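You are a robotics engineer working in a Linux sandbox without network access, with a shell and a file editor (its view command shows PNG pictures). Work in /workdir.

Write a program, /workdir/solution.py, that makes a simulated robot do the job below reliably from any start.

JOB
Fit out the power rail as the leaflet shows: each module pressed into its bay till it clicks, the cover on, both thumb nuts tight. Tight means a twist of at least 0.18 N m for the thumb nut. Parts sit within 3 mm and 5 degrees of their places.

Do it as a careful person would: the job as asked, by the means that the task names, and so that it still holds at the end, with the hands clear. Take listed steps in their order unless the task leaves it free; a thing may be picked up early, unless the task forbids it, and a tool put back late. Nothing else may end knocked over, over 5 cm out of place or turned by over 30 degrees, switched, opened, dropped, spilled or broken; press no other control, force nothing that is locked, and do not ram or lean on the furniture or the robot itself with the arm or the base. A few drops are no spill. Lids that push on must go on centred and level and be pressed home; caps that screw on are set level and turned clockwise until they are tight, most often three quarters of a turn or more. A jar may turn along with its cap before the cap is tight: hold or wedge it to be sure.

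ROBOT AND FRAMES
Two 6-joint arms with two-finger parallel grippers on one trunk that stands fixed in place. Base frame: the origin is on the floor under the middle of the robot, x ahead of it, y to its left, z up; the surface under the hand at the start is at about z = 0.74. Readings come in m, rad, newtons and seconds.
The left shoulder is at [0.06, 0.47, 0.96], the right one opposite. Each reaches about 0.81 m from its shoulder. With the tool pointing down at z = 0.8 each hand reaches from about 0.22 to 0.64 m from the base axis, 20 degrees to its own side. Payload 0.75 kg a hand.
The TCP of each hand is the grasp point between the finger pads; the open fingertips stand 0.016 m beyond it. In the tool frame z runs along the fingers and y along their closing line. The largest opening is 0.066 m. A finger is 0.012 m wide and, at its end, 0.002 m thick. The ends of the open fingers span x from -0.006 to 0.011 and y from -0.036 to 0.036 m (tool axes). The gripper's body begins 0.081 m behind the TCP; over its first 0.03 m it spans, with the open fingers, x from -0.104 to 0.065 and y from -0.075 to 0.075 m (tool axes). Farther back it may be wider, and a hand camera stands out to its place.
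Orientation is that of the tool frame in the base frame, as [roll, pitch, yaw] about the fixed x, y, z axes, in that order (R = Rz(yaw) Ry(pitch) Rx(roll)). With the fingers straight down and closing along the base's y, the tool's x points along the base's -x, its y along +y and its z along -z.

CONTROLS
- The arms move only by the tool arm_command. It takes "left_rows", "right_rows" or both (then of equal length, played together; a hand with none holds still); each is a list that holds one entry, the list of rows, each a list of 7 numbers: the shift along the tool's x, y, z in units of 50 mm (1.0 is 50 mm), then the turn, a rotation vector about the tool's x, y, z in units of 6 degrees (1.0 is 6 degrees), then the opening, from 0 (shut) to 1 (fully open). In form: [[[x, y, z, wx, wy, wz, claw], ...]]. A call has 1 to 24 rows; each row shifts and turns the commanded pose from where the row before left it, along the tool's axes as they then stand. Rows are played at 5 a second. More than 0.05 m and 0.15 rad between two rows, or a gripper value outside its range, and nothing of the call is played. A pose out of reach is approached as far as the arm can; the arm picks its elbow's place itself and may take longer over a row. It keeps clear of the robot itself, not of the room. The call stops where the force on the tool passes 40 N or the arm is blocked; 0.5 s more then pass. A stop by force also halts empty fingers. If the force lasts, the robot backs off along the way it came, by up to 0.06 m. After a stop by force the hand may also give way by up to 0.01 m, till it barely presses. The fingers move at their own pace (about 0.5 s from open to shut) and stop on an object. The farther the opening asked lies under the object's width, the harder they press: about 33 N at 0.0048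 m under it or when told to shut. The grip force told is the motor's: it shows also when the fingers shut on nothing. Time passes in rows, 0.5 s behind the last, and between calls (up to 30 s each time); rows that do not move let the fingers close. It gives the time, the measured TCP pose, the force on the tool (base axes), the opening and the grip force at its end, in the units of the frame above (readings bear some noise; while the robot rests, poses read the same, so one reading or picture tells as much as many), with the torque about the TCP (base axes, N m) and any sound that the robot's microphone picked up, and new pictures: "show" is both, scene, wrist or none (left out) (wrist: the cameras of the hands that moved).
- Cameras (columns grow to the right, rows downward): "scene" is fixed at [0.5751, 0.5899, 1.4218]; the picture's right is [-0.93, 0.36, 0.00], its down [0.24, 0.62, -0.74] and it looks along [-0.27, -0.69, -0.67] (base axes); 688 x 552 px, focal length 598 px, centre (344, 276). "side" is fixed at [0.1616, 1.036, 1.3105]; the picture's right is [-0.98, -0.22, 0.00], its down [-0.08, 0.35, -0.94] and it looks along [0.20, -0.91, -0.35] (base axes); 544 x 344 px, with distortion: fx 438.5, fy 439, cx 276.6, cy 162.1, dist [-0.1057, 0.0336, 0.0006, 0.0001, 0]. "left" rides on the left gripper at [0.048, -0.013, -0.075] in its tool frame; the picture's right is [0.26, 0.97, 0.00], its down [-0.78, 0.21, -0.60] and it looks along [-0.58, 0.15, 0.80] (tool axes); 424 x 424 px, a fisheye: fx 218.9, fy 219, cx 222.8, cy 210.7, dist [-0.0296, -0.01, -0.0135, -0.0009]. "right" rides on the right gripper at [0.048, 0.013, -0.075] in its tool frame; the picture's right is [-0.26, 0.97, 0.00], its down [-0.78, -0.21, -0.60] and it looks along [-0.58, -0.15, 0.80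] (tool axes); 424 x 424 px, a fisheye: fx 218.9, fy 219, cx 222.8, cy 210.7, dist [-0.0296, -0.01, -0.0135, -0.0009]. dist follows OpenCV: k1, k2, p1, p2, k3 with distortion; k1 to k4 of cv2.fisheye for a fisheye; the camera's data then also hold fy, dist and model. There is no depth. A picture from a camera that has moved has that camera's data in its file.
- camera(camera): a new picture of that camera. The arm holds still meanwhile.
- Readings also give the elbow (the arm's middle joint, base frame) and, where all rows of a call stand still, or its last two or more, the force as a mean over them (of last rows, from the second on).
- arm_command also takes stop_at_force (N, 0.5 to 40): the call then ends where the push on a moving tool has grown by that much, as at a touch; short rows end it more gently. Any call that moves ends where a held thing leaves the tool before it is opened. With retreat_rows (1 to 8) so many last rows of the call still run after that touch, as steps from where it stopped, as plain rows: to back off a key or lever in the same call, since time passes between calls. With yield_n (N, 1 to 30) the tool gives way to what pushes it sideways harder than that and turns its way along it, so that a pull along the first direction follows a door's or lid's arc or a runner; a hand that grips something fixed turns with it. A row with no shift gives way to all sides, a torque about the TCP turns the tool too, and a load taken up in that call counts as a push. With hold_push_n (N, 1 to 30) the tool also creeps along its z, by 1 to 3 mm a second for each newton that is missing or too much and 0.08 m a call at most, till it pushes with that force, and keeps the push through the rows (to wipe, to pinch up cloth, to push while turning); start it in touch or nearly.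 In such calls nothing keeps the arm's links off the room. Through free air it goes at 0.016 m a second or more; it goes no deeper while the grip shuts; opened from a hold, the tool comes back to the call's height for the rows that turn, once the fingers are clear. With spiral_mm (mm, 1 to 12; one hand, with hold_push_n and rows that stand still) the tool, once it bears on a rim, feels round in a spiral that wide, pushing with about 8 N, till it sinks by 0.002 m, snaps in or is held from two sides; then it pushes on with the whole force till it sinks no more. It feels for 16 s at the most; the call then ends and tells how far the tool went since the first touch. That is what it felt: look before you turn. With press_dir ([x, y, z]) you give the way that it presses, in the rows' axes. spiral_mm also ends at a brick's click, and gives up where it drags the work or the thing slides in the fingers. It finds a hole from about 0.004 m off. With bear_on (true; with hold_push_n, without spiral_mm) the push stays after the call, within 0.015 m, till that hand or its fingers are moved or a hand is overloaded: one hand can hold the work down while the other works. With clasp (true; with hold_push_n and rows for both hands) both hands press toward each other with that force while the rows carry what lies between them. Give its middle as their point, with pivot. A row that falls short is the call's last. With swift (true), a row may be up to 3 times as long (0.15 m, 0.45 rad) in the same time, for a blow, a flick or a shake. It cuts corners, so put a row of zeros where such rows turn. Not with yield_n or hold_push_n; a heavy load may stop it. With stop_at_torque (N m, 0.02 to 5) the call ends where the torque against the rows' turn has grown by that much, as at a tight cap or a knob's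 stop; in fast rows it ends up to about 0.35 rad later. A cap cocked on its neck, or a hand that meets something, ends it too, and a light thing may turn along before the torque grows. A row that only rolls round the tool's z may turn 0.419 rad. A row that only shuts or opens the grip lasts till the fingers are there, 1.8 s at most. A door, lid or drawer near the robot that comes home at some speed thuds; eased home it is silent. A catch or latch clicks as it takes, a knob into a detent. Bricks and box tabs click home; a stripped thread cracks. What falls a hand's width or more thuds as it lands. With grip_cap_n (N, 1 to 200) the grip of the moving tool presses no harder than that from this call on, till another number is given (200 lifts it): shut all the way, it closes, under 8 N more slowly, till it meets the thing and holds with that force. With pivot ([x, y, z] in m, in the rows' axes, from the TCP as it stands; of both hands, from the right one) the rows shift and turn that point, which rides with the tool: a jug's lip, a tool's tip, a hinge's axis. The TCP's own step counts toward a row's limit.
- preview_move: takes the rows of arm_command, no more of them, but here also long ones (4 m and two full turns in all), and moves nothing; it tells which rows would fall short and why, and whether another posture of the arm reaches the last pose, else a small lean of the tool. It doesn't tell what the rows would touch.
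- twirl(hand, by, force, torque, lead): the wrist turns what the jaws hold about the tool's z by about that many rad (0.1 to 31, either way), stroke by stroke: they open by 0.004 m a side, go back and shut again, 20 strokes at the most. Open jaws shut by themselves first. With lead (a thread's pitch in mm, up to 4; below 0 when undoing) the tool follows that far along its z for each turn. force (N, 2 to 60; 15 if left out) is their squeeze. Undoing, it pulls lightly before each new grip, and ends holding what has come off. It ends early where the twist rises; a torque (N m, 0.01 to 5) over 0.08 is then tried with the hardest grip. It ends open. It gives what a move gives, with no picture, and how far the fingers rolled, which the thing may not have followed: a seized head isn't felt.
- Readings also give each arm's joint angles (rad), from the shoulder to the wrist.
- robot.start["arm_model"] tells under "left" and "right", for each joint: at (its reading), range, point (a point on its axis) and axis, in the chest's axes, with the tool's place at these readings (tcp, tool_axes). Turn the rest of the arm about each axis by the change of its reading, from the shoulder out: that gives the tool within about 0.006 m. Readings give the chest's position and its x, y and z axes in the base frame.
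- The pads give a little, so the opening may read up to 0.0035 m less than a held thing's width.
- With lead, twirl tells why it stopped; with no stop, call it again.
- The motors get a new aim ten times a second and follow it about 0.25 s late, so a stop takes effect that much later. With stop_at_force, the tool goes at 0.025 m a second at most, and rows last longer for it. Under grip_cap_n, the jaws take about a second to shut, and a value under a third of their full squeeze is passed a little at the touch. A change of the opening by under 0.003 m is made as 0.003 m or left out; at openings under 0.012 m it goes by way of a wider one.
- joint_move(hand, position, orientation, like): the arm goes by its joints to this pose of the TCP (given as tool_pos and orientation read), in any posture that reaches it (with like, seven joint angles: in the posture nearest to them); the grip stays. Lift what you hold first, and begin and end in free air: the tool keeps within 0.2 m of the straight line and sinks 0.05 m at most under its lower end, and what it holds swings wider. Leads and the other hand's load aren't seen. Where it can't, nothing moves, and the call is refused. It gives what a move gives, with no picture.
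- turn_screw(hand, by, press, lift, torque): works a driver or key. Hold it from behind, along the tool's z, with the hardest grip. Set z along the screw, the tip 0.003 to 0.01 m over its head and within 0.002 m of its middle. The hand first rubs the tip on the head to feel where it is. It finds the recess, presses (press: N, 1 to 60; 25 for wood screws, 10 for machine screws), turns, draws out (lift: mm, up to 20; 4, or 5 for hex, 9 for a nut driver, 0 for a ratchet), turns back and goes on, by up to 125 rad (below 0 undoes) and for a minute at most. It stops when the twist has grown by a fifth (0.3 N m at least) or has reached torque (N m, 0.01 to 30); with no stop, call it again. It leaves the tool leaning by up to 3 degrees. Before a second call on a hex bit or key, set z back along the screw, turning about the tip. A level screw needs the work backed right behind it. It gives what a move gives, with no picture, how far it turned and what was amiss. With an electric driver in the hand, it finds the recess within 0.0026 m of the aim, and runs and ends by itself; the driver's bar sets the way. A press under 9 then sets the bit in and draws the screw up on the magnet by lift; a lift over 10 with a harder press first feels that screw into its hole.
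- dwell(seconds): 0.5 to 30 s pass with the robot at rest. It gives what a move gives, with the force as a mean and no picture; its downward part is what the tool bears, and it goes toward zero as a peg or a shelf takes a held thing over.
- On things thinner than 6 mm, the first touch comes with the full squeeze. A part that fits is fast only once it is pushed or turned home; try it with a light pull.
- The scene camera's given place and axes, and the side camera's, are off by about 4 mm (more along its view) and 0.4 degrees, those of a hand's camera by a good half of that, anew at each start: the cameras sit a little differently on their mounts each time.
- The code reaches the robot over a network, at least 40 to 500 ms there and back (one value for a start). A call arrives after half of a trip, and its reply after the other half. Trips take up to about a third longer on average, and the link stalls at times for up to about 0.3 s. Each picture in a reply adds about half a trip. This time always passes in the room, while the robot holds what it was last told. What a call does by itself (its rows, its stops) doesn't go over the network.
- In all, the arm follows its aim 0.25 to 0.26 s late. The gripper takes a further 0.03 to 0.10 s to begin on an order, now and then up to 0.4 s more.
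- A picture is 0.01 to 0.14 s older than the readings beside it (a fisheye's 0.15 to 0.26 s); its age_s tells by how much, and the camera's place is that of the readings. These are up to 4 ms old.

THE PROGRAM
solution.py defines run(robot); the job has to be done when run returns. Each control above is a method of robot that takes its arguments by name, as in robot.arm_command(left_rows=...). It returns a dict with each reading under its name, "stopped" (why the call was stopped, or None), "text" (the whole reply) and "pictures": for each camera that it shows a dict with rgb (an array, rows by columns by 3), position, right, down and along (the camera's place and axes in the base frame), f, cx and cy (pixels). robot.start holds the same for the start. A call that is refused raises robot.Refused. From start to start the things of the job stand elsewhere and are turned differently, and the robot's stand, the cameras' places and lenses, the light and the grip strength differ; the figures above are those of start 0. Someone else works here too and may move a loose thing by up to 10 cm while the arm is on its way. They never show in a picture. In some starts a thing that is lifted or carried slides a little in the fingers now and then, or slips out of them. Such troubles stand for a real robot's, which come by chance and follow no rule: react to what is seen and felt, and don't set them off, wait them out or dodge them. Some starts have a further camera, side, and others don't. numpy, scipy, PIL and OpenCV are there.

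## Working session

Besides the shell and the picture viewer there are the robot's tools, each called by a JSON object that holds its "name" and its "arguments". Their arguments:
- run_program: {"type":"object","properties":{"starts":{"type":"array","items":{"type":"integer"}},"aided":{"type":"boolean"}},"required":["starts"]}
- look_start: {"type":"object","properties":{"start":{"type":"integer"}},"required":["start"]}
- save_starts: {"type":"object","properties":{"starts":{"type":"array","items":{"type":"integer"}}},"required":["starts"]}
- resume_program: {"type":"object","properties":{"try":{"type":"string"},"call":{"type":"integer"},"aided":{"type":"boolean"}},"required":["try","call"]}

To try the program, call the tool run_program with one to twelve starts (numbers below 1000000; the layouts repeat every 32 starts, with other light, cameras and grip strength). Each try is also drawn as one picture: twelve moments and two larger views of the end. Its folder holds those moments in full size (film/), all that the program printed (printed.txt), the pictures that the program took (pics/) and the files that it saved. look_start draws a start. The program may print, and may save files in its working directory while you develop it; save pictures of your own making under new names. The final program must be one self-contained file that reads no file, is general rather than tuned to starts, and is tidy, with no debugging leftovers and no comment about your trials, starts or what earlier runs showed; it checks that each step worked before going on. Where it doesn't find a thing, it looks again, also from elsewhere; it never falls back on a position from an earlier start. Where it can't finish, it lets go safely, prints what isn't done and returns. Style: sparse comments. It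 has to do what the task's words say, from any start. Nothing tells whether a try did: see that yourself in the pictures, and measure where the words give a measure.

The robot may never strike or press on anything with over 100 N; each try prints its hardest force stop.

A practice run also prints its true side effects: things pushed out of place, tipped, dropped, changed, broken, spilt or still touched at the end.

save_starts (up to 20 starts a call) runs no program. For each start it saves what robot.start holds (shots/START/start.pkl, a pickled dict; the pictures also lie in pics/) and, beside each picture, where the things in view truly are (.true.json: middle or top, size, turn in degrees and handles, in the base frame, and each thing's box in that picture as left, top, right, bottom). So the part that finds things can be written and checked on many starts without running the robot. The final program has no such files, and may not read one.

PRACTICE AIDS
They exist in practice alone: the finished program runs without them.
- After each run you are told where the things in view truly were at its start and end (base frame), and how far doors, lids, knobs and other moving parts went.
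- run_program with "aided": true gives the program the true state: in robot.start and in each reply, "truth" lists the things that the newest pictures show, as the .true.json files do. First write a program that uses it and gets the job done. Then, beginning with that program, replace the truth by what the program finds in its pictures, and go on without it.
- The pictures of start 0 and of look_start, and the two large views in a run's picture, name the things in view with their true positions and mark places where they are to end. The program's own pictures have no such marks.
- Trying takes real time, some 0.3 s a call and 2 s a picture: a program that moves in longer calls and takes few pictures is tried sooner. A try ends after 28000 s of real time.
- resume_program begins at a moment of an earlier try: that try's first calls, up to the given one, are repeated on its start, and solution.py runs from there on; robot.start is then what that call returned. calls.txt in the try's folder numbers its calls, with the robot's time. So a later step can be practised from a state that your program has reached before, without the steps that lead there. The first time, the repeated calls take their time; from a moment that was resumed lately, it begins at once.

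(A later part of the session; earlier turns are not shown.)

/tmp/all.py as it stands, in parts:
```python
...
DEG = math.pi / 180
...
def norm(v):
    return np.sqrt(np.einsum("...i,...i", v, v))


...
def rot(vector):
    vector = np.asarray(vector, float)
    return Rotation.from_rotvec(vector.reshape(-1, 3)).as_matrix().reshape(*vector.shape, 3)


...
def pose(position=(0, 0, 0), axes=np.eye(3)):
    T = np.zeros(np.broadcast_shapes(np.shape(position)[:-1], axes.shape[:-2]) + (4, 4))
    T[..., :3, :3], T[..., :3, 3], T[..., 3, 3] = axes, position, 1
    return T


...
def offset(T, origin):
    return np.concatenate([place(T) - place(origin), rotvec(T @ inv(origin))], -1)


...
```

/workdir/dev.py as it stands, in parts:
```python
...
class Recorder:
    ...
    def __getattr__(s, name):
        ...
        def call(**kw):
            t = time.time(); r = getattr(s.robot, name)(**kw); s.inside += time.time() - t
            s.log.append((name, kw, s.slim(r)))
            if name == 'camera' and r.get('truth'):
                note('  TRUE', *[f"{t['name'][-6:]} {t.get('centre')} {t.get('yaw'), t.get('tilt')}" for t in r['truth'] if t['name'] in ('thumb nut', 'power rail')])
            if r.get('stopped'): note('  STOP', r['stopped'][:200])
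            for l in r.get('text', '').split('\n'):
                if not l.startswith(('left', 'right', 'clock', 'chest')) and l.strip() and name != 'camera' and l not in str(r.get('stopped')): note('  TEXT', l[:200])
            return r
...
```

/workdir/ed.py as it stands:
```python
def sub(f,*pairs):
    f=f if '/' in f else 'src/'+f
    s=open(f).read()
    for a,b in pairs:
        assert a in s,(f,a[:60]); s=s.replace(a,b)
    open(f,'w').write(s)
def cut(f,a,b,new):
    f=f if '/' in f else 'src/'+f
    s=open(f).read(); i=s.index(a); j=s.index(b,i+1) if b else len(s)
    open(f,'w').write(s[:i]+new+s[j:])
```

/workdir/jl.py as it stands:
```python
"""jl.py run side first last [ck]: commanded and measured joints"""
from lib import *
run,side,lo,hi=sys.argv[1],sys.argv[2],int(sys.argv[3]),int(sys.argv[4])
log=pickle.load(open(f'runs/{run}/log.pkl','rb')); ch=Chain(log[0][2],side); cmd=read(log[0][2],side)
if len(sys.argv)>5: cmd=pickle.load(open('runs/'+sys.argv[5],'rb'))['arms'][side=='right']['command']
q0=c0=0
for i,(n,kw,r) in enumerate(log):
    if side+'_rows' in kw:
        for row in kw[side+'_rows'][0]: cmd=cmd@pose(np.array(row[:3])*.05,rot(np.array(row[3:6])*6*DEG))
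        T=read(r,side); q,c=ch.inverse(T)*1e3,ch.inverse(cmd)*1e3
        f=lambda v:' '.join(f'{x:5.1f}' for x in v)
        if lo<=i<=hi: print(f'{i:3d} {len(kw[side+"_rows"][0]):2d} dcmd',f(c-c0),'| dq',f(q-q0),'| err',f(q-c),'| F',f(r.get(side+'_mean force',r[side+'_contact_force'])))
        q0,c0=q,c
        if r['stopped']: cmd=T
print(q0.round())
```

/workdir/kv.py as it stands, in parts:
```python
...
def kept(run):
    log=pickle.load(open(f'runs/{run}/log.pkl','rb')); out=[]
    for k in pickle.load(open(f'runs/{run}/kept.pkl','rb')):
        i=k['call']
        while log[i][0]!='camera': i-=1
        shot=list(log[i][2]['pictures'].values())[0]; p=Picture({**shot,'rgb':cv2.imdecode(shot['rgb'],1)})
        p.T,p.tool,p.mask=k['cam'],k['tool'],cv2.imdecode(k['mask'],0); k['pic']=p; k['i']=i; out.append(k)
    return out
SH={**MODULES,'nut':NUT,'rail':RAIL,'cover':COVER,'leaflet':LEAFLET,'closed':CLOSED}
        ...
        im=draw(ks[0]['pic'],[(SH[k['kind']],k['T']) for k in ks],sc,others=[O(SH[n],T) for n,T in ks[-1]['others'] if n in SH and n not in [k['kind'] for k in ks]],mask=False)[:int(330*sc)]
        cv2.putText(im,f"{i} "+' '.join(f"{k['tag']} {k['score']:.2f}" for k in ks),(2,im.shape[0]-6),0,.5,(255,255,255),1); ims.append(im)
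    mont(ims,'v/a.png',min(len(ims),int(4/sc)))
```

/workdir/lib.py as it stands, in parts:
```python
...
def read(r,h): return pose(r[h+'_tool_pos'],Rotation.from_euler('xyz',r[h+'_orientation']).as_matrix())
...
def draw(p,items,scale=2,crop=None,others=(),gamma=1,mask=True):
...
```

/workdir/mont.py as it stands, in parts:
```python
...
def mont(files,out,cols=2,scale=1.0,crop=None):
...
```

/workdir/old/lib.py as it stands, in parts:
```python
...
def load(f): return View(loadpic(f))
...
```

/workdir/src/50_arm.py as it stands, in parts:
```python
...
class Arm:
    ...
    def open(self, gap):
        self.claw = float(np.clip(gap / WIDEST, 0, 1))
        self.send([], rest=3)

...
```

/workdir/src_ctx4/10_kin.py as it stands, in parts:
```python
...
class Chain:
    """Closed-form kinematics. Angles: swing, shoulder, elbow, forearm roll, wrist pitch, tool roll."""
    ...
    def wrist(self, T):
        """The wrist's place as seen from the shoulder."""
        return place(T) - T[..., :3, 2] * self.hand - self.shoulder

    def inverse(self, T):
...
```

```bash
cd /workdir && awk '($1>=324 && $1<=352) || ($1>=492 && $1<=503) || ($1>=530 && $1<=660)' runs/023_start1/trace.txt | grep -v "rib now" | cut -c1-150; python3 jl.py 023_start1 left 326 340 | cut -c1-170
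```

```text
 324 grip 0.73 0.76 50 [-0.74 -0.00 0.84 0.07 0.39 -0.02] [0.42 0.00 -0.47 0.01 1.79 -0.00] gap 24.10
 324 rail 0.64 137 [1.52 -0.27 0.48 0.03 0.14 -0.32]
 324    on stud True [-1.21 0.95 -3.81] 0.39
 328 arc left -235.00 150.00 lean 30.00
 337    twists [0.14 0.12 0.06 0.08 0.08 0.08] 42.30
 338   STOP stopped in row 2 (left hand): the force on the tool passed its limit at 66 N (the readings are from after the stop); the commanded pose is
 338   TEXT stops so far: 1, the hardest at 66 N
 339 rail 0.90 257 [-1.04 -0.13 0.83 0.00 0.34 -0.79]
 339 nut 0.77 74 [-0.32 0.42 5.04] 1.11
 340   TEXT stops so far: 1, the hardest at 66 N
 341   TEXT stops so far: 1, the hardest at 66 N
 342   TEXT stops so far: 1, the hardest at 66 N
 342    at [1.31 1.19 2.42 -0.07 -0.20 0.21]
 343   TEXT stops so far: 1, the hardest at 66 N
 344   TEXT stops so far: 1, the hardest at 66 N
 344    stroke 0.14 0 [-1.01 -1.74 2.31] 24.50
 345   TEXT stops so far: 1, the hardest at 66 N
 346   TEXT stops so far: 1, the hardest at 66 N
 347 rail 0.82 132 [-0.03 -0.26 0.09 -0.18 0.53 0.08]
 347 nut 0.67 84 [-0.73 0.41 4.65] 1.04
 348   TEXT stops so far: 1, the hardest at 66 N
 349   TEXT stops so far: 1, the hardest at 66 N
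 350   TEXT stops so far: 1, the hardest at 66 N
 350    at [2.05 -3.10 17.9 -1.28 -1.09 -0.04]
 351   TEXT stops so far: 1, the hardest at 66 N
 351    stroke -0.04 0 [2.22 -3.41 19.4] 0.00
 352   TEXT stops so far: 1, the hardest at 66 N
 352 TROUBLE the fingers do not hold the thumb nut
 492   TEXT stops so far: 1, the hardest at 66 N
 492 CHECKPOINT done6
 493   TEXT stops so far: 1, the hardest at 66 N
 494   TEXT stops so far: 1, the hardest at 66 N
 495 sight thumb nut 0.65 82 contrast 0.79 (592.4 -294.3 744.8 tilt 4.1 yaw -85.0) moved [0.41 -0.83 -1.12]
 495 plan thumb nut left inf lean 172.50 closing [0.00 1.00 0.00] rests 2484
 495 TROUBLE no hand can take the thumb nut
 496   TEXT stops so far: 1, the hardest at 66 N
 497   TEXT stops so far: 1, the hardest at 66 N
 498   TEXT stops so far: 1, the hardest at 66 N
 499   TEXT stops so far: 1, the hardest at 66 N
 500 rail from afar 0.91 452 [-0.38 -0.67 -1.21 -0.03 -0.16 -0.22]
 501   TEXT stops so far: 1, the hardest at 66 N
 502 sight thumb nut 0.72 109 contrast 0.80 (592.3 -294.1 744.6 tilt 177.2 yaw 25.9) moved [-0.03 0.16 -0.11]
 502 plan thumb nut left inf lean 172.50 closing [0.00 1.00 0.00] rests 4140
 502 TROUBLE no hand can take the thumb nut
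 503   TEXT stops so far: 1, the hardest at 66 N
 530 sight thumb nut 0.73 83 contrast 0.80 (592.2 -294.1 744.7 tilt 2.8 yaw 164.9) moved [-0.04 0.10 -0.06]
 530 plan thumb nut left inf lean 172.50 closing [0.00 1.00 0.00] rests 2484
 530 TROUBLE no hand can take the thumb nut
 531   TEXT stops so far: 1, the hardest at 66 N
 532   TEXT stops so far: 1, the hardest at 66 N
 533   TEXT stops so far: 1, the hardest at 66 N
 534   TEXT stops so far: 1, the hardest at 66 N
 535 rail from afar 0.91 452 [0.03 0.08 -0.09 0.02 -0.21 -0.01]
 536   TEXT stops so far: 1, the hardest at 66 N
 537 sight thumb nut 0.69 82 contrast 0.82 (591.7 -294.4 745.4 tilt 1.9 yaw 99.0) moved [-0.45 -0.23 0.70]
 537 plan thumb nut right 1.01 lean 0.00 closing [0.00 1.00 0.00] rests 2484
 538   TEXT stops so far: 1, the hardest at 66 N
 539   TEXT stops so far: 1, the hardest at 66 N
 540 sight thumb nut 0.71 82 contrast 0.72 (591.8 -294.4 745.8 tilt 2.1 yaw 99.0) moved [0.13 -0.03 0.44]
 541   TEXT stops so far: 1, the hardest at 66 N
 542   TEXT stops so far: 1, the hardest at 66 N
 543   TEXT stops so far: 1, the hardest at 66 N
 544   TEXT stops so far: 1, the hardest at 66 N
 544 at grasp [-0.84 -0.00 -2.40 -0.25 0.11 0.03] [0.70 0.10 -2.30]
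 545   TEXT stops so far: 1, the hardest at 66 N
 545 gap 24.80 [-0.74 -0.00 -2.20 -0.25 0.11 -0.08] [0.74 0.59 -0.15]
 546   TEXT stops so far: 1, the hardest at 66 N
 547 grip 0.59 0.63 47 [-0.70 -0.09 0.81 -0.02 0.71 0.00] [0.20 -0.01 -0.04 0.01 0.89 0.00] gap 24.80
 547 next 0.00 3.00
 547 first arc -155.00 165.00 lean 0.82
 548   TEXT stops so far: 1, the hardest at 66 N
 549 grip 0.62 0.67 48 [0.12 -0.04 -0.02 -0.03 0.50 0.00] [0.34 0.10 -0.20 0.10 1.47 -0.00] gap 24.80
 549 rail 0.85 263 [-1.05 0.70 -0.02 0.20 -0.38 -0.11]
 550   TEXT stops so far: 1, the hardest at 66 N
 551   TEXT stops so far: 1, the hardest at 66 N
 552   TEXT stops so far: 1, the hardest at 66 N
 552    start [0.82 -4.43 1.04 -0.25 -0.18 0.12] [8.70 6.70 -1.80] [-0.23 0.97 0.00]
 553   TEXT stops so far: 1, the hardest at 66 N
 553    feel [0.42 -2.73 1.15 -0.25 -0.18 0.12] [-1.70 -1.90 0.80]
 554   TEXT stops so far: 1, the hardest at 66 N
 554    feel [0.32 -4.12 -0.05 -0.30 0.05 -0.05] [1.20 1.10 0.40]
 555   TEXT stops so far: 1, the hardest at 66 N
 555    feel [-0.25 1.67 1.34 -0.24 -0.47 -0.05] [-7.50 -6.00 -0.30]
 556   TEXT stops so far: 1, the hardest at 66 N
 556    feel [-0.58 -3.42 -4.05 -0.30 0.05 0.06] [3.90 3.40 0.00]
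 557   TEXT stops so far: 1, the hardest at 66 N
 557    feel [-1.76 -1.52 -3.95 -0.68 -0.16 -0.05] [-6.60 -4.40 0.60]
 558 grip 0.56 0.61 47 [-0.12 0.03 0.24 0.04 0.55 -0.00] [0.45 0.02 -0.33 0.01 1.29 -0.00] gap 24.80
 558 rail 0.86 244 [-0.11 -0.19 -0.05 0.12 -0.29 -0.03]
 558    on stud True [1.79 -1.73 -4.30] 1.11
 559   TEXT stops so far: 1, the hardest at 66 N
 560   TEXT stops so far: 1, the hardest at 66 N
 561   TEXT stops so far: 1, the hardest at 66 N
 562   TEXT stops so far: 1, the hardest at 66 N
 562 arc right -75.00 165.00 lean 0.00
 563   TEXT stops so far: 1, the hardest at 66 N
 564   TEXT stops so far: 1, the hardest at 66 N
 565   TEXT stops so far: 1, the hardest at 66 N
 566   TEXT stops so far: 1, the hardest at 66 N
 567   TEXT stops so far: 1, the hardest at 66 N
 568   TEXT stops so far: 1, the hardest at 66 N
 569   TEXT stops so far: 1, the hardest at 66 N
 570   TEXT stops so far: 1, the hardest at 66 N
 571   TEXT stops so far: 1, the hardest at 66 N
 571    twists [0.06 0.01 0.02 -0.02 0.02 0.01] 41.60
 572   TEXT stops so far: 1, the hardest at 66 N
 573 rail 0.82 293 [0.20 0.15 -0.23 0.14 -0.30 0.12]
 573 nut 0.41 82 [0.25 -1.22 6.23] 1.72
 574   TEXT stops so far: 1, the hardest at 66 N
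 575   TEXT stops so far: 1, the hardest at 66 N
 575    at [0.06 0.54 1.21 0.10 -0.05 0.18]
 576   TEXT stops so far: 1, the hardest at 66 N
 577   TEXT stops so far: 1, the hardest at 66 N
 577    stroke 0.08 0 [-0.46 4.44 1.60] 24.10
 578   TEXT stops so far: 1, the hardest at 66 N
 579   TEXT stops so far: 1, the hardest at 66 N
 580 rail 0.81 272 [-0.11 0.11 -0.22 0.17 -0.37 -0.06]
 580 nut 0.32 81 [-0.99 -0.56 6.88] 0.63
 580 TROUBLE the thumb nut is not on its stud
 581   TEXT stops so far: 1, the hardest at 66 N
 582   TEXT stops so far: 1, the hardest at 66 N
 583   TEXT stops so far: 1, the hardest at 66 N
 584   TEXT stops so far: 1, the hardest at 66 N
 585   TEXT stops so far: 1, the hardest at 66 N
 586 rail from afar 0.91 439 [1.11 -0.67 0.53 0.08 -0.23 0.14]
 587   TEXT stops so far: 1, the hardest at 66 N
 588 sight thumb nut 0.66 75 contrast 1.06 (500.3 -151.6 811.5 tilt 24.6 yaw 157.1) moved [-5.96 11.8 -8.24]
 588 plan thumb nut right 0.01 lean 7.50 closing [0.00 1.00 0.00] rests 2484
 589   TEXT stops so far: 1, the hardest at 66 N
 590   TEXT stops so far: 1, the hardest at 66 N
 591 sight thumb nut 0.66 79 contrast 0.99 (498.5 -152.6 812.4 tilt 24.1 yaw -94.0) moved [-1.76 -0.99 0.81]
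 592   TEXT stops so far: 1, the hardest at 66 N
 593   TEXT stops so far: 1, the hardest at 66 N
 594   TEXT stops so far: 1, the hardest at 66 N
 594 at grasp [0.11 -0.21 -0.41 0.11 -0.14 -0.30] [2.30 1.80 1.60]
 595   TEXT stops so far: 1, the hardest at 66 N
 595 gap 24.80 [0.01 -0.31 -0.71 0.19 -0.04 -0.21] [-1.80 -1.21 3.11]
 596   TEXT stops so far: 1, the hardest at 66 N
 597 grip 0.61 0.59 48 [0.10 -0.16 -0.44 0.02 -0.06 -0.00] [-0.31 0.01 0.16 -0.01 -1.73 0.00] gap 24.80
 597 next 0.00 3.00
 597 first arc -0.00 165.00 lean 7.60
 598   TEXT stops so far: 1, the hardest at 66 N
 599 grip 0.69 0.69 49 [-0.00 0.05 -0.40 -0.06 0.32 0.01] [0.21 0.00 -0.22 0.00 0.47 0.00] gap 24.80
 599 rail 0.87 123 [-0.72 -0.82 0.59 -0.02 -0.00 -0.25]
 600   TEXT stops so far: 1, the hardest at 66 N
 601   TEXT stops so far: 1, the hardest at 66 N
 601    start [-3.14 -1.63 2.10 -0.33 0.10 -0.41] [8.90 5.20 -2.00] [0.88 0.47 0.00]
 602   TEXT stops so far: 1, the hardest at 66 N
 602    feel [-4.64 -1.61 -5.40 -0.41 0.26 -0.38] [1.50 1.00 7.00]
 603   TEXT stops so far: 1, the hardest at 66 N
 603    feel [-4.54 -1.61 -5.70 -0.22 0.15 -0.35] [1.00 2.20 13.3]
 604   TEXT stops so far: 1, the hardest at 66 N
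 604    feel [-0.33 1.17 -8.50 0.03 0.16 -0.02] [-9.00 -4.40 1.80]
 605   TEXT stops so far: 1, the hardest at 66 N
 605    feel [-0.23 1.17 -8.71 0.16 -0.09 -0.12] [3.00 3.40 13.2]
 606 grip 0.65 0.65 49 [0.13 0.00 -0.42 0.02 0.29 -0.00] [0.30 0.02 -0.36 0.02 0.64 -0.00] gap 24.80
 606 rail 0.84 120 [0.13 -0.04 0.27 0.06 0.02 -0.02]
 606    on stud True [-1.18 -0.25 -8.42] 0.28
 607   TEXT stops so far: 1, the hardest at 66 N
 608   TEXT stops so far: 1, the hardest at 66 N
 609   TEXT stops so far: 1, the hardest at 66 N
 610   TEXT stops so far: 1, the hardest at 66 N
 610 arc right -75.00 165.00 lean 0.00
 611   TEXT stops so far: 1, the hardest at 66 N
 612   TEXT stops so far: 1, the hardest at 66 N
 613   TEXT stops so far: 1, the hardest at 66 N
 614   TEXT stops so far: 1, the hardest at 66 N
 615   TEXT stops so far: 1, the hardest at 66 N
 616   TEXT stops so far: 1, the hardest at 66 N
 617   TEXT stops so far: 1, the hardest at 66 N
 618   TEXT stops so far: 1, the hardest at 66 N
 619   TEXT stops so far: 1, the hardest at 66 N
 619    twists [0.03 -0.03 0.02 0.00 -0.02 0.02] 42.00
 620   TEXT stops so far: 1, the hardest at 66 N
 621 rail 0.83 277 [-0.59 1.49 -1.36 0.13 -0.41 0.05]
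 621 nut 0.60 82 [0.64 0.78 2.39] 2.55
 622   TEXT stops so far: 1, the hardest at 66 N
 622    at [-0.27 -0.23 0.40 0.19 -0.15 0.15]
 623   TEXT stops so far: 1, the hardest at 66 N
 624   TEXT stops so far: 1, the hardest at 66 N
 624    stroke 0.06 0 [-0.12 -0.21 -0.39] 24.80
 625   TEXT stops so far: 1, the hardest at 66 N
 626   TEXT stops so far: 1, the hardest at 66 N
 627 rail 0.84 268 [0.05 -0.79 0.94 0.08 -0.44 0.07]
 627 nut 0.64 82 [0.36 0.50 0.80] 2.58
 628   TEXT stops so far: 1, the hardest at 66 N
 628    at [-0.50 -0.27 -0.45 -0.18 0.18 -0.16]
 629   TEXT stops so far: 1, the hardest at 66 N
 630   TEXT stops so far: 1, the hardest at 66 N
 630    stroke 0.02 0 [0.25 0.27 -1.25] 24.50
 631   TEXT stops so far: 1, the hardest at 66 N
 632   TEXT stops so far: 1, the hardest at 66 N
 633 rail 0.82 270 [0.27 -0.27 -0.17 0.09 -0.48 -0.11]
 633 nut 0.64 82 [0.00 0.15 0.12] 2.26
 634   TEXT stops so far: 1, the hardest at 66 N
 634    at [-0.55 -0.56 0.51 0.10 0.24 0.07]
 635   TEXT stops so far: 1, the hardest at 66 N
 636   TEXT stops so far: 1, the hardest at 66 N
 637   TEXT stops so far: 1, the hardest at 66 N
 638   TEXT stops so far: 1, the hardest at 66 N
 639   TEXT stops so far: 1, the hardest at 66 N
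 640   TEXT stops so far: 1, the hardest at 66 N
 641   TEXT stops so far: 1, the hardest at 66 N
 642   TEXT stops so far: 1, the hardest at 66 N
 643   TEXT stops so far: 1, the hardest at 66 N
 644   TEXT stops so far: 1, the hardest at 66 N
 645   TEXT stops so far: 1, the hardest at 66 N
 646   TEXT stops so far: 1, the hardest at 66 N
 647   TEXT stops so far: 1, the hardest at 66 N
 648   TEXT stops so far: 1, the hardest at 66 N
 649   TEXT stops so far: 1, the hardest at 66 N
 650   TEXT stops so far: 1, the hardest at 66 N
 651   TEXT stops so far: 1, the hardest at 66 N
 652   TEXT stops so far: 1, the hardest at 66 N
 653   TEXT stops so far: 1, the hardest at 66 N
 654   TEXT stops so far: 1, the hardest at 66 N
 655   TEXT stops so far: 1, the hardest at 66 N
 656   TEXT stops so far: 1, the hardest at 66 N
 657   TEXT stops so far: 1, the hardest at 66 N
 658   TEXT stops so far: 1, the hardest at 66 N
 658    twists [0.05 0.07 0.06 0.08 0.06 0.04 0.04 0.01 0.04 0.03 0.06 0.08 0.03 0.05 0.04 0.08 0.05 0.05 0.05 0.04 0.05 0.05 0.06] 24.80
 658    stroke 0.06 0 [0.52 0.37 -0.28] 24.80
 659   TEXT stops so far: 1, the hardest at 66 N
 660   TEXT stops so far: 1, the hardest at 66 N
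326 22 dcmd 215.6 -14.6  -2.9 -625.4  -5.9 3095.5 | dq 209.2 -13.2  23.8 -624.0 -23.1 3087.0 | err -11.7  27.6 -20.8  -0.8   8.9  -6.6 | F -12.7   9.6  -0.6
327  3 dcmd   0.0   0.0   0.0   0.0   0.0   0.0 | dq   0.9   9.6 -25.8  -2.5  14.4  -0.8 | err -10.8  37.2 -46.5  -3.3  23.3  -7.4 | F  -8.4   6.1  -0.4
328  4 dcmd  -1.0 -49.8 -92.2   7.8  89.5 -41.6 | dq  -0.6  -1.4 -105.4   3.6  93.5 -38.2 | err -10.5  85.6 -59.7  -7.5  27.4  -4.0 | F  -0.8   0.2  -2.7
329  3 dcmd   0.0   0.0   0.0   0.0   0.0   0.0 | dq   0.2  -0.1  -3.6  -0.9   1.6  -0.7 | err -10.3  85.5 -63.3  -8.4  29.0  -4.7 | F  -0.2   0.1  -3.1
330 24 dcmd -265.1 -71.3 227.9 782.2 -130.7 -2869.0 | dq -259.6 -89.6 251.7 774.0 -145.0 -2843.7 | err  -4.9  67.2 -39.5 -16.6  14.6  20.5 | F   8.4  -9.2   0.0
331  5 dcmd -21.8  58.8  37.5  69.7 -43.5 -259.2 | dq -23.6  11.5  40.3  70.8 -47.4 -266.8 | err  -6.7  20.0 -36.7 -15.5  10.8  13.0 | F   2.0  -1.5   2.0
332  2 dcmd   9.1 -58.1 119.3   8.1 -111.9  86.5 | dq   3.0 -21.4 118.5   7.7 -111.0  75.6 | err -12.8  56.7 -37.4 -15.8  11.7   2.1 | F   6.3  -8.7   0.5
333  2 dcmd   6.9 -52.1 100.2   4.9 -105.1  86.9 | dq   9.4 -53.2 101.8   4.3 -104.3  93.0 | err -10.3  55.6 -35.8 -16.4  12.6   8.2 | F   6.8  -8.1   0.0
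334  2 dcmd  10.0 -45.2  86.4  -5.4 -99.9  96.3 | dq  11.2 -50.5  97.3   1.6 -110.4  93.7 | err  -9.1  50.2 -24.9  -9.4   2.0   5.7 | F   6.0  -7.0  -0.9
335  2 dcmd  13.1 -39.2  74.4  -9.8 -94.8 107.8 | dq  12.1 -34.6  64.8 -12.5 -82.0 112.3 | err -10.1  54.8 -34.5 -12.2  14.9  10.2 | F   5.8  -7.7  -0.5
336  2 dcmd  16.1 -33.6  63.4 -21.7 -89.3 122.3 | dq  15.1 -36.3  69.8 -18.1 -95.6 116.5 | err -11.0  52.1 -28.1  -8.6   8.6   4.4 | F   6.0  -5.8  -0.8
337  2 dcmd  18.9 -28.1  52.8 -37.7 -82.4 140.6 | dq  20.0 -27.5  50.8 -46.3 -82.6 145.3 | err  -9.9  52.7 -30.0 -17.1   8.3   9.0 | F   5.7  -6.0  -0.7
338  9 dcmd -70.8 286.5 -560.5  58.1 610.5 -647.1 | dq   7.6 -25.7  -0.0   1.2  -6.9  -5.4 | err  68.6 -259.5 530.4 -74.0 -609.1 650.7 | F  -4.5   5.9   1.6
340  8 dcmd   0.2  -0.7  13.2   2.1 -27.9   4.7 | dq -70.9 263.7 -523.2  86.4 580.6 -646.0 | err  -2.5   5.0  -5.9  10.3  -0.5  -0.0 | F  -7.0   7.4   0.2
[-297. -323. 2218.   38. 1240. -212.]
```

```bash
cd /workdir && python3 - <<'E'
from kv import *
by={}
for k in kept('023_start1'): by.setdefault(k['i'],[]).append(k)
ims=[]
for i in (495,537,540,547,550,580,588,591,597,600,620,936):
    i=min(by,key=lambda j:abs(j-i)); ks=by[i]
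    im=draw(ks[0]['pic'],[(SH[k['kind']],k['T']) for k in ks if k['kind']=='nut'],1.5,mask=False)[100:480,100:560]
    im=np.ascontiguousarray(im); cv2.putText(im,f"{i} "+' '.join(f"{k['tag']} {k['score']:.2f}" for k in ks),(2,im.shape[0]-6),0,.5,(255,255,255),1); ims.append(im)
mont(ims,'v/a.png',4)
E
```

```text
(no output)
```

View /workdir/v/a.png

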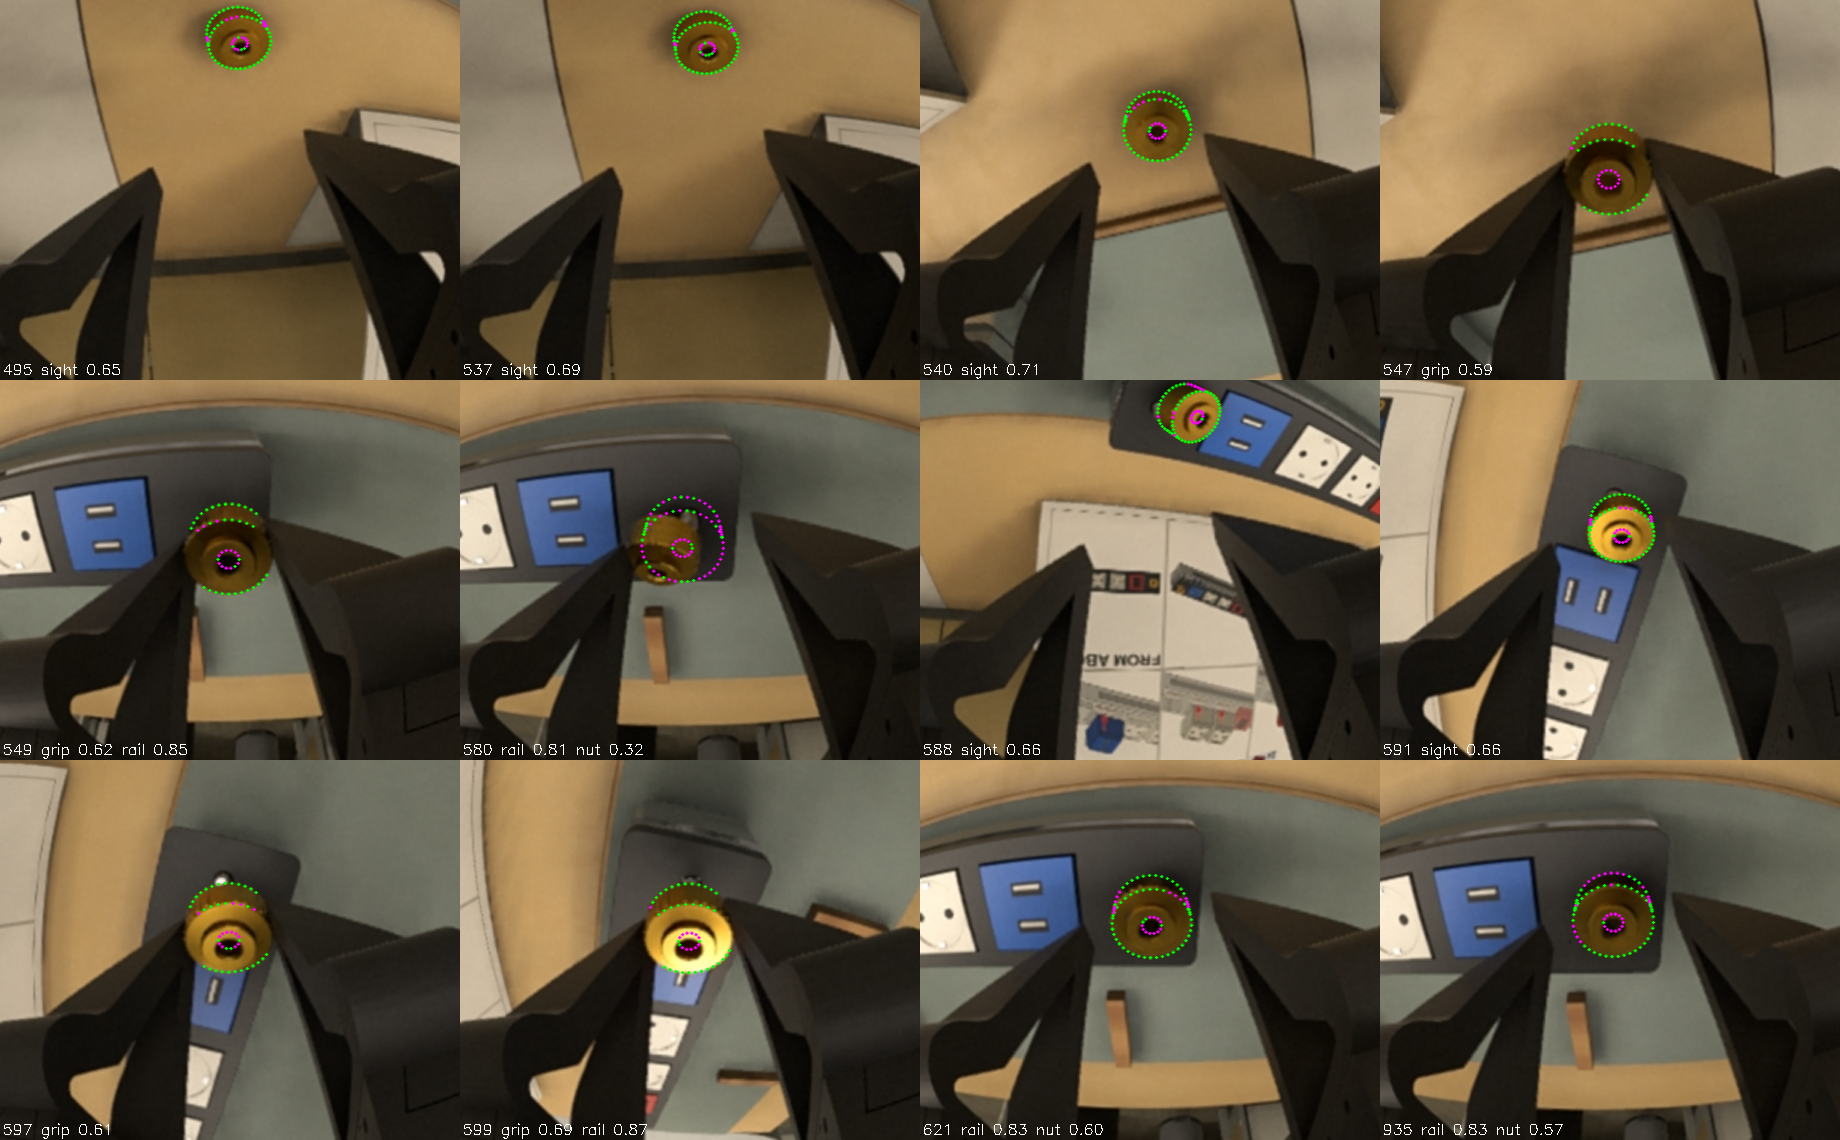

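```bash
cd /workdir && python3 - <<'E'
from ed import *
s=open('dev.py').read().replace("('left', 'right', 'clock', 'chest')","('left', 'right', 'clock', 'chest', 'stops so far')"); open('dev.py','w').write(s)
E
cat src/10_kin.py; cat > t.py <<'E'
from lib import *
run,side,lo,hi=sys.argv[1],sys.argv[2],int(sys.argv[3]),int(sys.argv[4])
log=pickle.load(open(f'runs/{run}/log.pkl','rb')); ch=Chain(log[0][2],side); cmd=read(log[0][2],side)
t0=0
for i,(n,kw,r) in enumerate(log):
    if side+'_rows' in kw:
        st=[]
        for row in kw[side+'_rows'][0]:
            cmd=cmd@pose(np.array(row[:3])*.05,rot(np.array(row[3:6])*6*DEG)); st.append(norm(ch.wrist(cmd)))
        T=read(r,side); q,c=ch.inverse(T)*1e3,ch.inverse(cmd)*1e3
        f=lambda v:' '.join(f'{x:5.0f}' for x in v)
        if lo<=i<=hi: print(f'{i:3d} {len(st):2d} t {r["clock"]-t0:4.1f} st {st[0]:.3f} {max(st):.3f} {st[-1]:.3f} got {norm(ch.wrist(T)):.3f} q',f(q),'| err',f(q-c),'| xyz',f(offset(T,cmd)*U), 'STOP' if r['stopped'] else '')
        if r['stopped']: cmd=T
    t0=r.get('clock',t0)
E
python3 t.py 023_start1 left 300 372
```

```text
# ---------------------------------------------------------------- arm geometry

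class Chain:
    """Closed-form kinematics. Angles: swing, shoulder, elbow, forearm roll, wrist pitch, tool roll."""

    JOINTS = [0, 1, 3, 4, 5, 6]

    def __init__(self, start, side):
        model = start["arm_model"][side]
        points, axes, at, ranges = (np.array(model[key])[self.JOINTS] for key in ("point", "axis", "at", "range"))
        self.shoulder = points[1] + start["chest position"]
        upper, fore, hand = points[2] - points[1], points[4] - points[2], model["tcp"] - points[4]
        self.upper, self.fore, self.hand = norm(upper), norm(fore), norm(hand)
        self.crank = math.acos(upper[2] / self.upper) - at[1]
        self.sign = np.sign([axes[0, 2], 1, 1, axes[3] @ fore, 1, axes[5] @ hand])
        self.limits = np.sort(ranges * self.sign[:, None]).T

    def forward(self, q):
        swing, shoulder, elbow, twist, pitch, roll = np.moveaxis(q, -1, 0)
        R = spin(Z, swing)
        point = self.shoulder + (R @ spin(Y, shoulder + self.crank))[..., 2] * self.upper
        R = R @ spin(Y, shoulder + elbow)
        point = point + R[..., 2] * self.fore
        R = R @ spin(Z, twist) @ spin(Y, pitch) @ spin(Z, roll)
        return pose(point + R[..., 2] * self.hand, R)

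    def wrist(self, T):
        """The wrist's place as seen from the shoulder."""
        return place(T) - T[..., :3, 2] * self.hand - self.shoulder

    def inverse(self, T):
        w = self.wrist(T)
        cosine = (norm(w) ** 2 - self.upper ** 2 - self.fore ** 2) / (2 * self.upper * self.fore)
        bend = np.arccos(np.clip(cosine, -1, 1))
        lift = np.arctan2(self.fore * np.sin(bend), self.upper + self.fore * np.cos(bend))
        swing = np.arctan2(w[..., 1], w[..., 0])
        slope = np.arctan2(norm(w[..., :2]), w[..., 2]) - lift
        M = (spin(Z, swing) @ spin(Y, slope + bend)).swapaxes(-1, -2) @ T[..., :3, :3]
        return np.stack([swing, slope - self.crank, bend + self.crank, np.arctan2(M[..., 1, 2], M[..., 0, 2]),
                         tilt(M), np.arctan2(M[..., 2, 1], -M[..., 2, 0])], -1)

    def jacobian(self, q):
        return offset(self.forward(q + 1e-6 * np.eye(6)), self.forward(q)).T / 1e-6
300 24 t  6.3 st 0.454 0.570 0.570 got 0.572 q  -729   886   870   231  1373  -894 | err    -3    19   -15   -17     1    15 | xyz    -2    -5    -7    -0     1    -1 
301  8 t  2.3 st 0.574 0.586 0.584 got 0.587 q  -834   993   695   353  1445 -1492 | err    -4    22   -35   -15    12    11 | xyz    -2    -6    -3    -0     1    -0 
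303  4 t  2.0 st 0.583 0.583 0.579 got 0.582 q  -827   972   757   352  1408 -1498 | err   -10    68   -35    -9    13    15 | xyz    -6    -4   -29     2     2    -1 
304  2 t  1.1 st 0.579 0.579 0.579 got 0.582 q  -831   972   757   351  1407 -1501 | err    -5    67   -37   -12    12    10 | xyz    -4    -3   -28     1     2    -1 
305  2 t  1.0 st 0.579 0.579 0.579 got 0.581 q  -829   967   776   351  1397 -1503 | err   -10    62   -22   -12     2     8 | xyz    -7    -5   -30     1     2    -1 
306  6 t  1.9 st 0.578 0.580 0.580 got 0.583 q  -830   985   750   348  1398 -1503 | err    -5    23   -28   -13    15    15 | xyz    -3    -4    -6     0     1    -1 
307  6 t  1.9 st 0.580 0.580 0.578 got 0.583 q  -829   989   752   351  1393 -1498 | err    -5    26   -51    -9    10    11 | xyz     2    -8    -1    -1    -0    -1 
308 12 t  3.0 st 0.580 0.586 0.586 got 0.588 q  -827  1025   678   345  1450 -1485 | err    -7    23   -31   -14    24    16 | xyz    -5    -4    -5     0     1    -1 
309 10 t  2.7 st 0.585 0.585 0.579 got 0.585 q  -829  1004   721   348  1418 -1497 | err    -6    34   -71   -12    35    19 | xyz     0    -8     1    -0     0    -1 
310 13 t  3.3 st 0.582 0.586 0.586 got 0.588 q  -830  1025   682   352  1446 -1499 | err    -2    23   -27    -7    20     5 | xyz    -2    -1    -6     0     1     0 
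311 11 t  2.9 st 0.585 0.585 0.579 got 0.584 q  -828   996   740   350  1399 -1494 | err   -14    24   -53   -10    18    20 | xyz    -2   -12     1    -1     0    -1 
312 15 t  3.6 st 0.581 0.586 0.586 got 0.588 q  -831  1027   679   355  1448 -1500 | err    -1    25   -32    -4    23     6 | xyz    -1    -1    -5     1     1     0 
314  6 t  2.4 st 0.588 0.590 0.590 got 0.592 q  -832  1021   626   352  1495 -1487 | err    -6    73   -33   -14    10    10 | xyz    -5    -3   -34     2     3    -1 
316  5 t  2.2 st 0.589 0.589 0.588 got 0.591 q  -836  1040   636   360  1465 -1488 | err    -6    29   -49   -15    22     9 | xyz    -2    -7    -4    -0     1    -0 
317  2 t  1.1 st 0.588 0.588 0.588 got 0.591 q  -833  1037   647   360  1458 -1487 | err    -9    68   -34   -15    10    10 | xyz    -7    -5   -31     1     2    -1 
318  2 t  1.0 st 0.588 0.588 0.588 got 0.590 q  -833  1035   649   360  1457 -1487 | err    -4    71   -38   -15    10    10 | xyz    -4    -3   -31     1     2    -0 
319  6 t  1.9 st 0.587 0.587 0.586 got 0.591 q  -834  1040   646   359  1460 -1487 | err    -4    26   -58   -12    33    16 | xyz    -1    -5     1    -0     1    -0 
320  3 t  1.3 st 0.587 0.587 0.587 got 0.590 q  -834  1039   647   359  1458 -1488 | err    -4    25   -55   -12    30    16 | xyz    -1    -5     1    -0     1    -0 
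321 11 t  2.8 st 0.587 0.587 0.580 got 0.585 q  -836   999   727   367  1400 -1502 | err   -12    25   -53    -5     9    13 | xyz     0   -11     1    -1    -0    -1 
322 14 t  3.5 st 0.581 0.588 0.588 got 0.591 q  -832  1048   637   363  1471 -1491 | err    -5    42   -47    -7    30     8 | xyz    -3    -3   -11     1     1    -0 
323  7 t  2.0 st 0.587 0.587 0.582 got 0.588 q  -834  1026   684   372  1436 -1499 | err    -3    35   -70    -0    35    15 | xyz     3    -5     1     0     0    -0 
325  2 t  1.6 st 0.585 0.585 0.585 got 0.588 q  -835  1029   679   372  1440 -1492 | err    -5    26   -48    -2    26     2 | xyz    -0    -4    -1     0     0     0 
326 22 t  5.1 st 0.585 0.585 0.585 got 0.587 q  -625  1016   702  -252  1416  1595 | err   -12    28   -21    -1     9    -7 | xyz    -5    -5   -10     1     1    -0 
327  3 t  1.5 st 0.585 0.585 0.585 got 0.588 q  -624  1025   677  -254  1431  1594 | err   -11    37   -47    -3    23    -7 | xyz    -3    -6    -8     0     1    -1 
328  4 t  1.5 st 0.589 0.592 0.592 got 0.595 q  -625  1024   571  -251  1524  1556 | err   -11    86   -60    -7    27    -4 | xyz    -5    -6   -32     1     3    -1 
329  3 t  1.4 st 0.592 0.592 0.592 got 0.595 q  -625  1024   568  -252  1526  1555 | err   -10    86   -63    -8    29    -5 | xyz    -5    -6   -31     1     3    -1 
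330 24 t  5.5 st 0.590 0.590 0.573 got 0.577 q  -885   934   819   522  1381 -1288 | err    -5    67   -40   -17    15    21 | xyz    -4    -4   -28     2     2    -1 
331  5 t  1.7 st 0.572 0.572 0.569 got 0.573 q  -908   946   860   593  1334 -1555 | err    -7    20   -37   -15    11    13 | xyz    -2    -7    -2    -0     1    -0 
332  2 t  1.0 st 0.556 0.556 0.556 got 0.560 q  -905   924   978   601  1223 -1480 | err   -13    57   -37   -16    12     2 | xyz    -6    -7   -23     1     2    -0 
333  2 t  1.1 st 0.543 0.543 0.543 got 0.548 q  -896   871  1080   605  1118 -1387 | err   -10    56   -36   -16    13     8 | xyz    -5    -6   -22     1     2    -0 
334  2 t  1.1 st 0.531 0.531 0.531 got 0.534 q  -885   821  1177   607  1008 -1293 | err    -9    50   -25    -9     2     6 | xyz    -4    -5   -22     1     1    -1 
335  2 t  1.0 st 0.520 0.520 0.520 got 0.525 q  -873   786  1242   594   926 -1181 | err   -10    55   -35   -12    15    10 | xyz    -4    -5   -22     1     2    -0 
336  2 t  1.1 st 0.509 0.509 0.509 got 0.514 q  -857   750  1312   576   831 -1064 | err   -11    52   -28    -9     9     4 | xyz    -4    -5   -21     1     1    -0 
337  2 t  1.1 st 0.501 0.501 0.501 got 0.506 q  -837   722  1363   530   748  -919 | err   -10    53   -30   -17     8     9 | xyz    -4    -6   -22     1     2    -0 
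338  9 t  0.8 st 0.509 0.575 0.575 got 0.506 q  -830   697  1363   531   741  -924 | err    69  -259   530   -74  -609   651 | xyz    -7     4   -14     2     4   -44 STOP
340  8 t  2.8 st 0.513 0.574 0.574 got 0.575 q  -901   960   839   617  1322 -1570 | err    -3     5    -6    10    -1    -0 | xyz     1    -1     0     0    -0    -0 
341  3 t  1.2 st 0.571 0.571 0.571 got 0.572 q  -900   965   871   605  1321 -1566 | err    -1     0    -7     9    -2    -4 | xyz     2    -1     3    -0    -1    -0 
342  2 t  1.1 st 0.574 0.574 0.574 got 0.574 q  -900   975   842   598  1321 -1558 | err     0     3    -4     6    -1    -1 | xyz     1    -0     0     0    -0    -0 
343  3 t  1.5 st 0.574 0.574 0.574 got 0.575 q  -901   975   842   598  1321 -1558 | err    -0     3    -4     6    -1    -1 | xyz     1    -0     0     0    -0    -0 
344 22 t  5.0 st 0.571 0.576 0.576 got 0.577 q  -558   985   819  -475  1339  1674 | err   -14    -1    -2    -5    -5     1 | xyz    -4    -8     2    -0    -0    -1 
345  3 t  1.5 st 0.576 0.576 0.576 got 0.577 q  -550   985   818  -461  1340  1674 | err    -7    -1    -4     9    -4     1 | xyz    -0    -2     1     0    -1    -0 
346 24 t  5.5 st 0.573 0.575 0.575 got 0.575 q  -904   967   842   600  1329 -1558 | err    -2     1     1    11    -3    -2 | xyz     1    -0    -0     0    -0    -0 
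348  3 t  1.7 st 0.571 0.571 0.571 got 0.572 q  -897   975   871   595  1300 -1557 | err    -5    -1    -9     7    -1     2 | xyz     1    -3     4    -0    -1    -0 
349  2 t  1.1 st 0.574 0.574 0.574 got 0.574 q  -900   978   850   595  1315 -1557 | err     0     1     5     7    -6     1 | xyz     1     1    -1     0    -0    -0 
350  2 t  1.0 st 0.574 0.574 0.574 got 0.575 q  -903   950   841   597  1321 -1558 | err    -2    42    -5     8     2     1 | xyz    -2     2   -23     2     1    -0 
351  3 t  1.5 st 0.574 0.574 0.574 got 0.574 q  -903   946   843   595  1319 -1557 | err    -2    39    -3     7     0     1 | xyz    -2     2   -21     2     1    -0 
352  3 t  1.5 st 0.574 0.574 0.574 got 0.575 q  -904   948   838   596  1324 -1557 | err    -2    41    -8     7     5     1 | xyz    -2     2   -21     2     1    -0 
353  7 t  2.0 st 0.576 0.581 0.581 got 0.580 q  -905   900   778   588  1408 -1509 | err    -3    45     4    11    -7    -5 | xyz    -1     1   -26     2     1    -0 
354  3 t  1.3 st 0.581 0.581 0.581 got 0.580 q  -905   897   782   587  1406 -1510 | err    -4    41     8    10    -9    -6 | xyz    -1     0   -25     2     1    -0 
356 13 t  3.4 st 0.565 0.565 0.317 got 0.316 q  -300  -316  2239    49  1234  -226 | err    -3    13     3     2   -18    -1 | xyz     3    -1    -4     0    -0    -0 
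360 12 t  3.1 st 0.338 0.516 0.516 got 0.515 q  -705   609  1308    55   806    71 | err     1    -3     9     8    -6    -3 | xyz     0     2    -1     0    -0     0 
362  3 t  2.0 st 0.516 0.516 0.516 got 0.515 q  -705   610  1306    53   806    74 | err     1    -2     7     6    -5    -1 | xyz     0     2    -1     0    -0    -0 
363 17 t  4.1 st 0.522 0.578 0.575 got 0.575 q  -903   951   839   613  1357 -1538 | err    -0    -4    -1     7    -7    -1 | xyz     2    -1     3    -0    -1    -0 
364  2 t  1.0 st 0.561 0.561 0.561 got 0.563 q  -902   936   952   632  1251 -1468 | err    -7    41   -16     7     2    -7 | xyz    -3    -2   -18     1     1    -0 
365  2 t  1.1 st 0.549 0.549 0.549 got 0.550 q  -892   877  1063   632  1134 -1391 | err    -4    35    -6    10    -8   -14 | xyz    -1    -1   -17     1     0    -0 
366  2 t  1.1 st 0.537 0.537 0.537 got 0.539 q  -884   836  1144   633  1038 -1295 | err    -6    38   -12    10    -1   -11 | xyz    -1    -1   -17     1     0    -0 
367  2 t  1.0 st 0.527 0.527 0.527 got 0.527 q  -872   794  1225   627   936 -1196 | err    -7    35    -5    13    -6   -17 | xyz    -2    -1   -18     1     0    -0 
368  2 t  1.1 st 0.517 0.517 0.517 got 0.518 q  -857   762  1289   613   843 -1079 | err    -7    37    -5    19    -7   -18 | xyz    -2    -1   -18     1     0    -0 
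369  2 t  1.0 st 0.508 0.508 0.508 got 0.511 q  -839   738  1333   577   770  -941 | err    -8    41   -14    19     5   -17 | xyz    -2    -1   -18     2     0     0 
370  8 t  2.3 st 0.509 0.575 0.575 got 0.575 q  -904   973   836   599  1328 -1547 | err    -1     0     2    10    -7     4 | xyz     1    -1     0     0    -0    -1 
372  3 t  1.7 st 0.574 0.574 0.574 got 0.575 q  -902   982   838   596  1328 -1558 | err    -4     2   -13     7     2     3 | xyz     1    -3     3    -0    -1    -0 
```

```bash
cd /workdir && python3 t.py 023_start1 left 0 300 | awk '{print $1,$2,$6,$7,$8,$10,$(NF-14),$(NF-13),$(NF-12),$(NF-11),$(NF-10),$(NF-9),$(NF-8),$NF}' | column -t | awk 'NR%1==0' | cut -c1-110 | head -90
```

```text
bash: column: command not found
```

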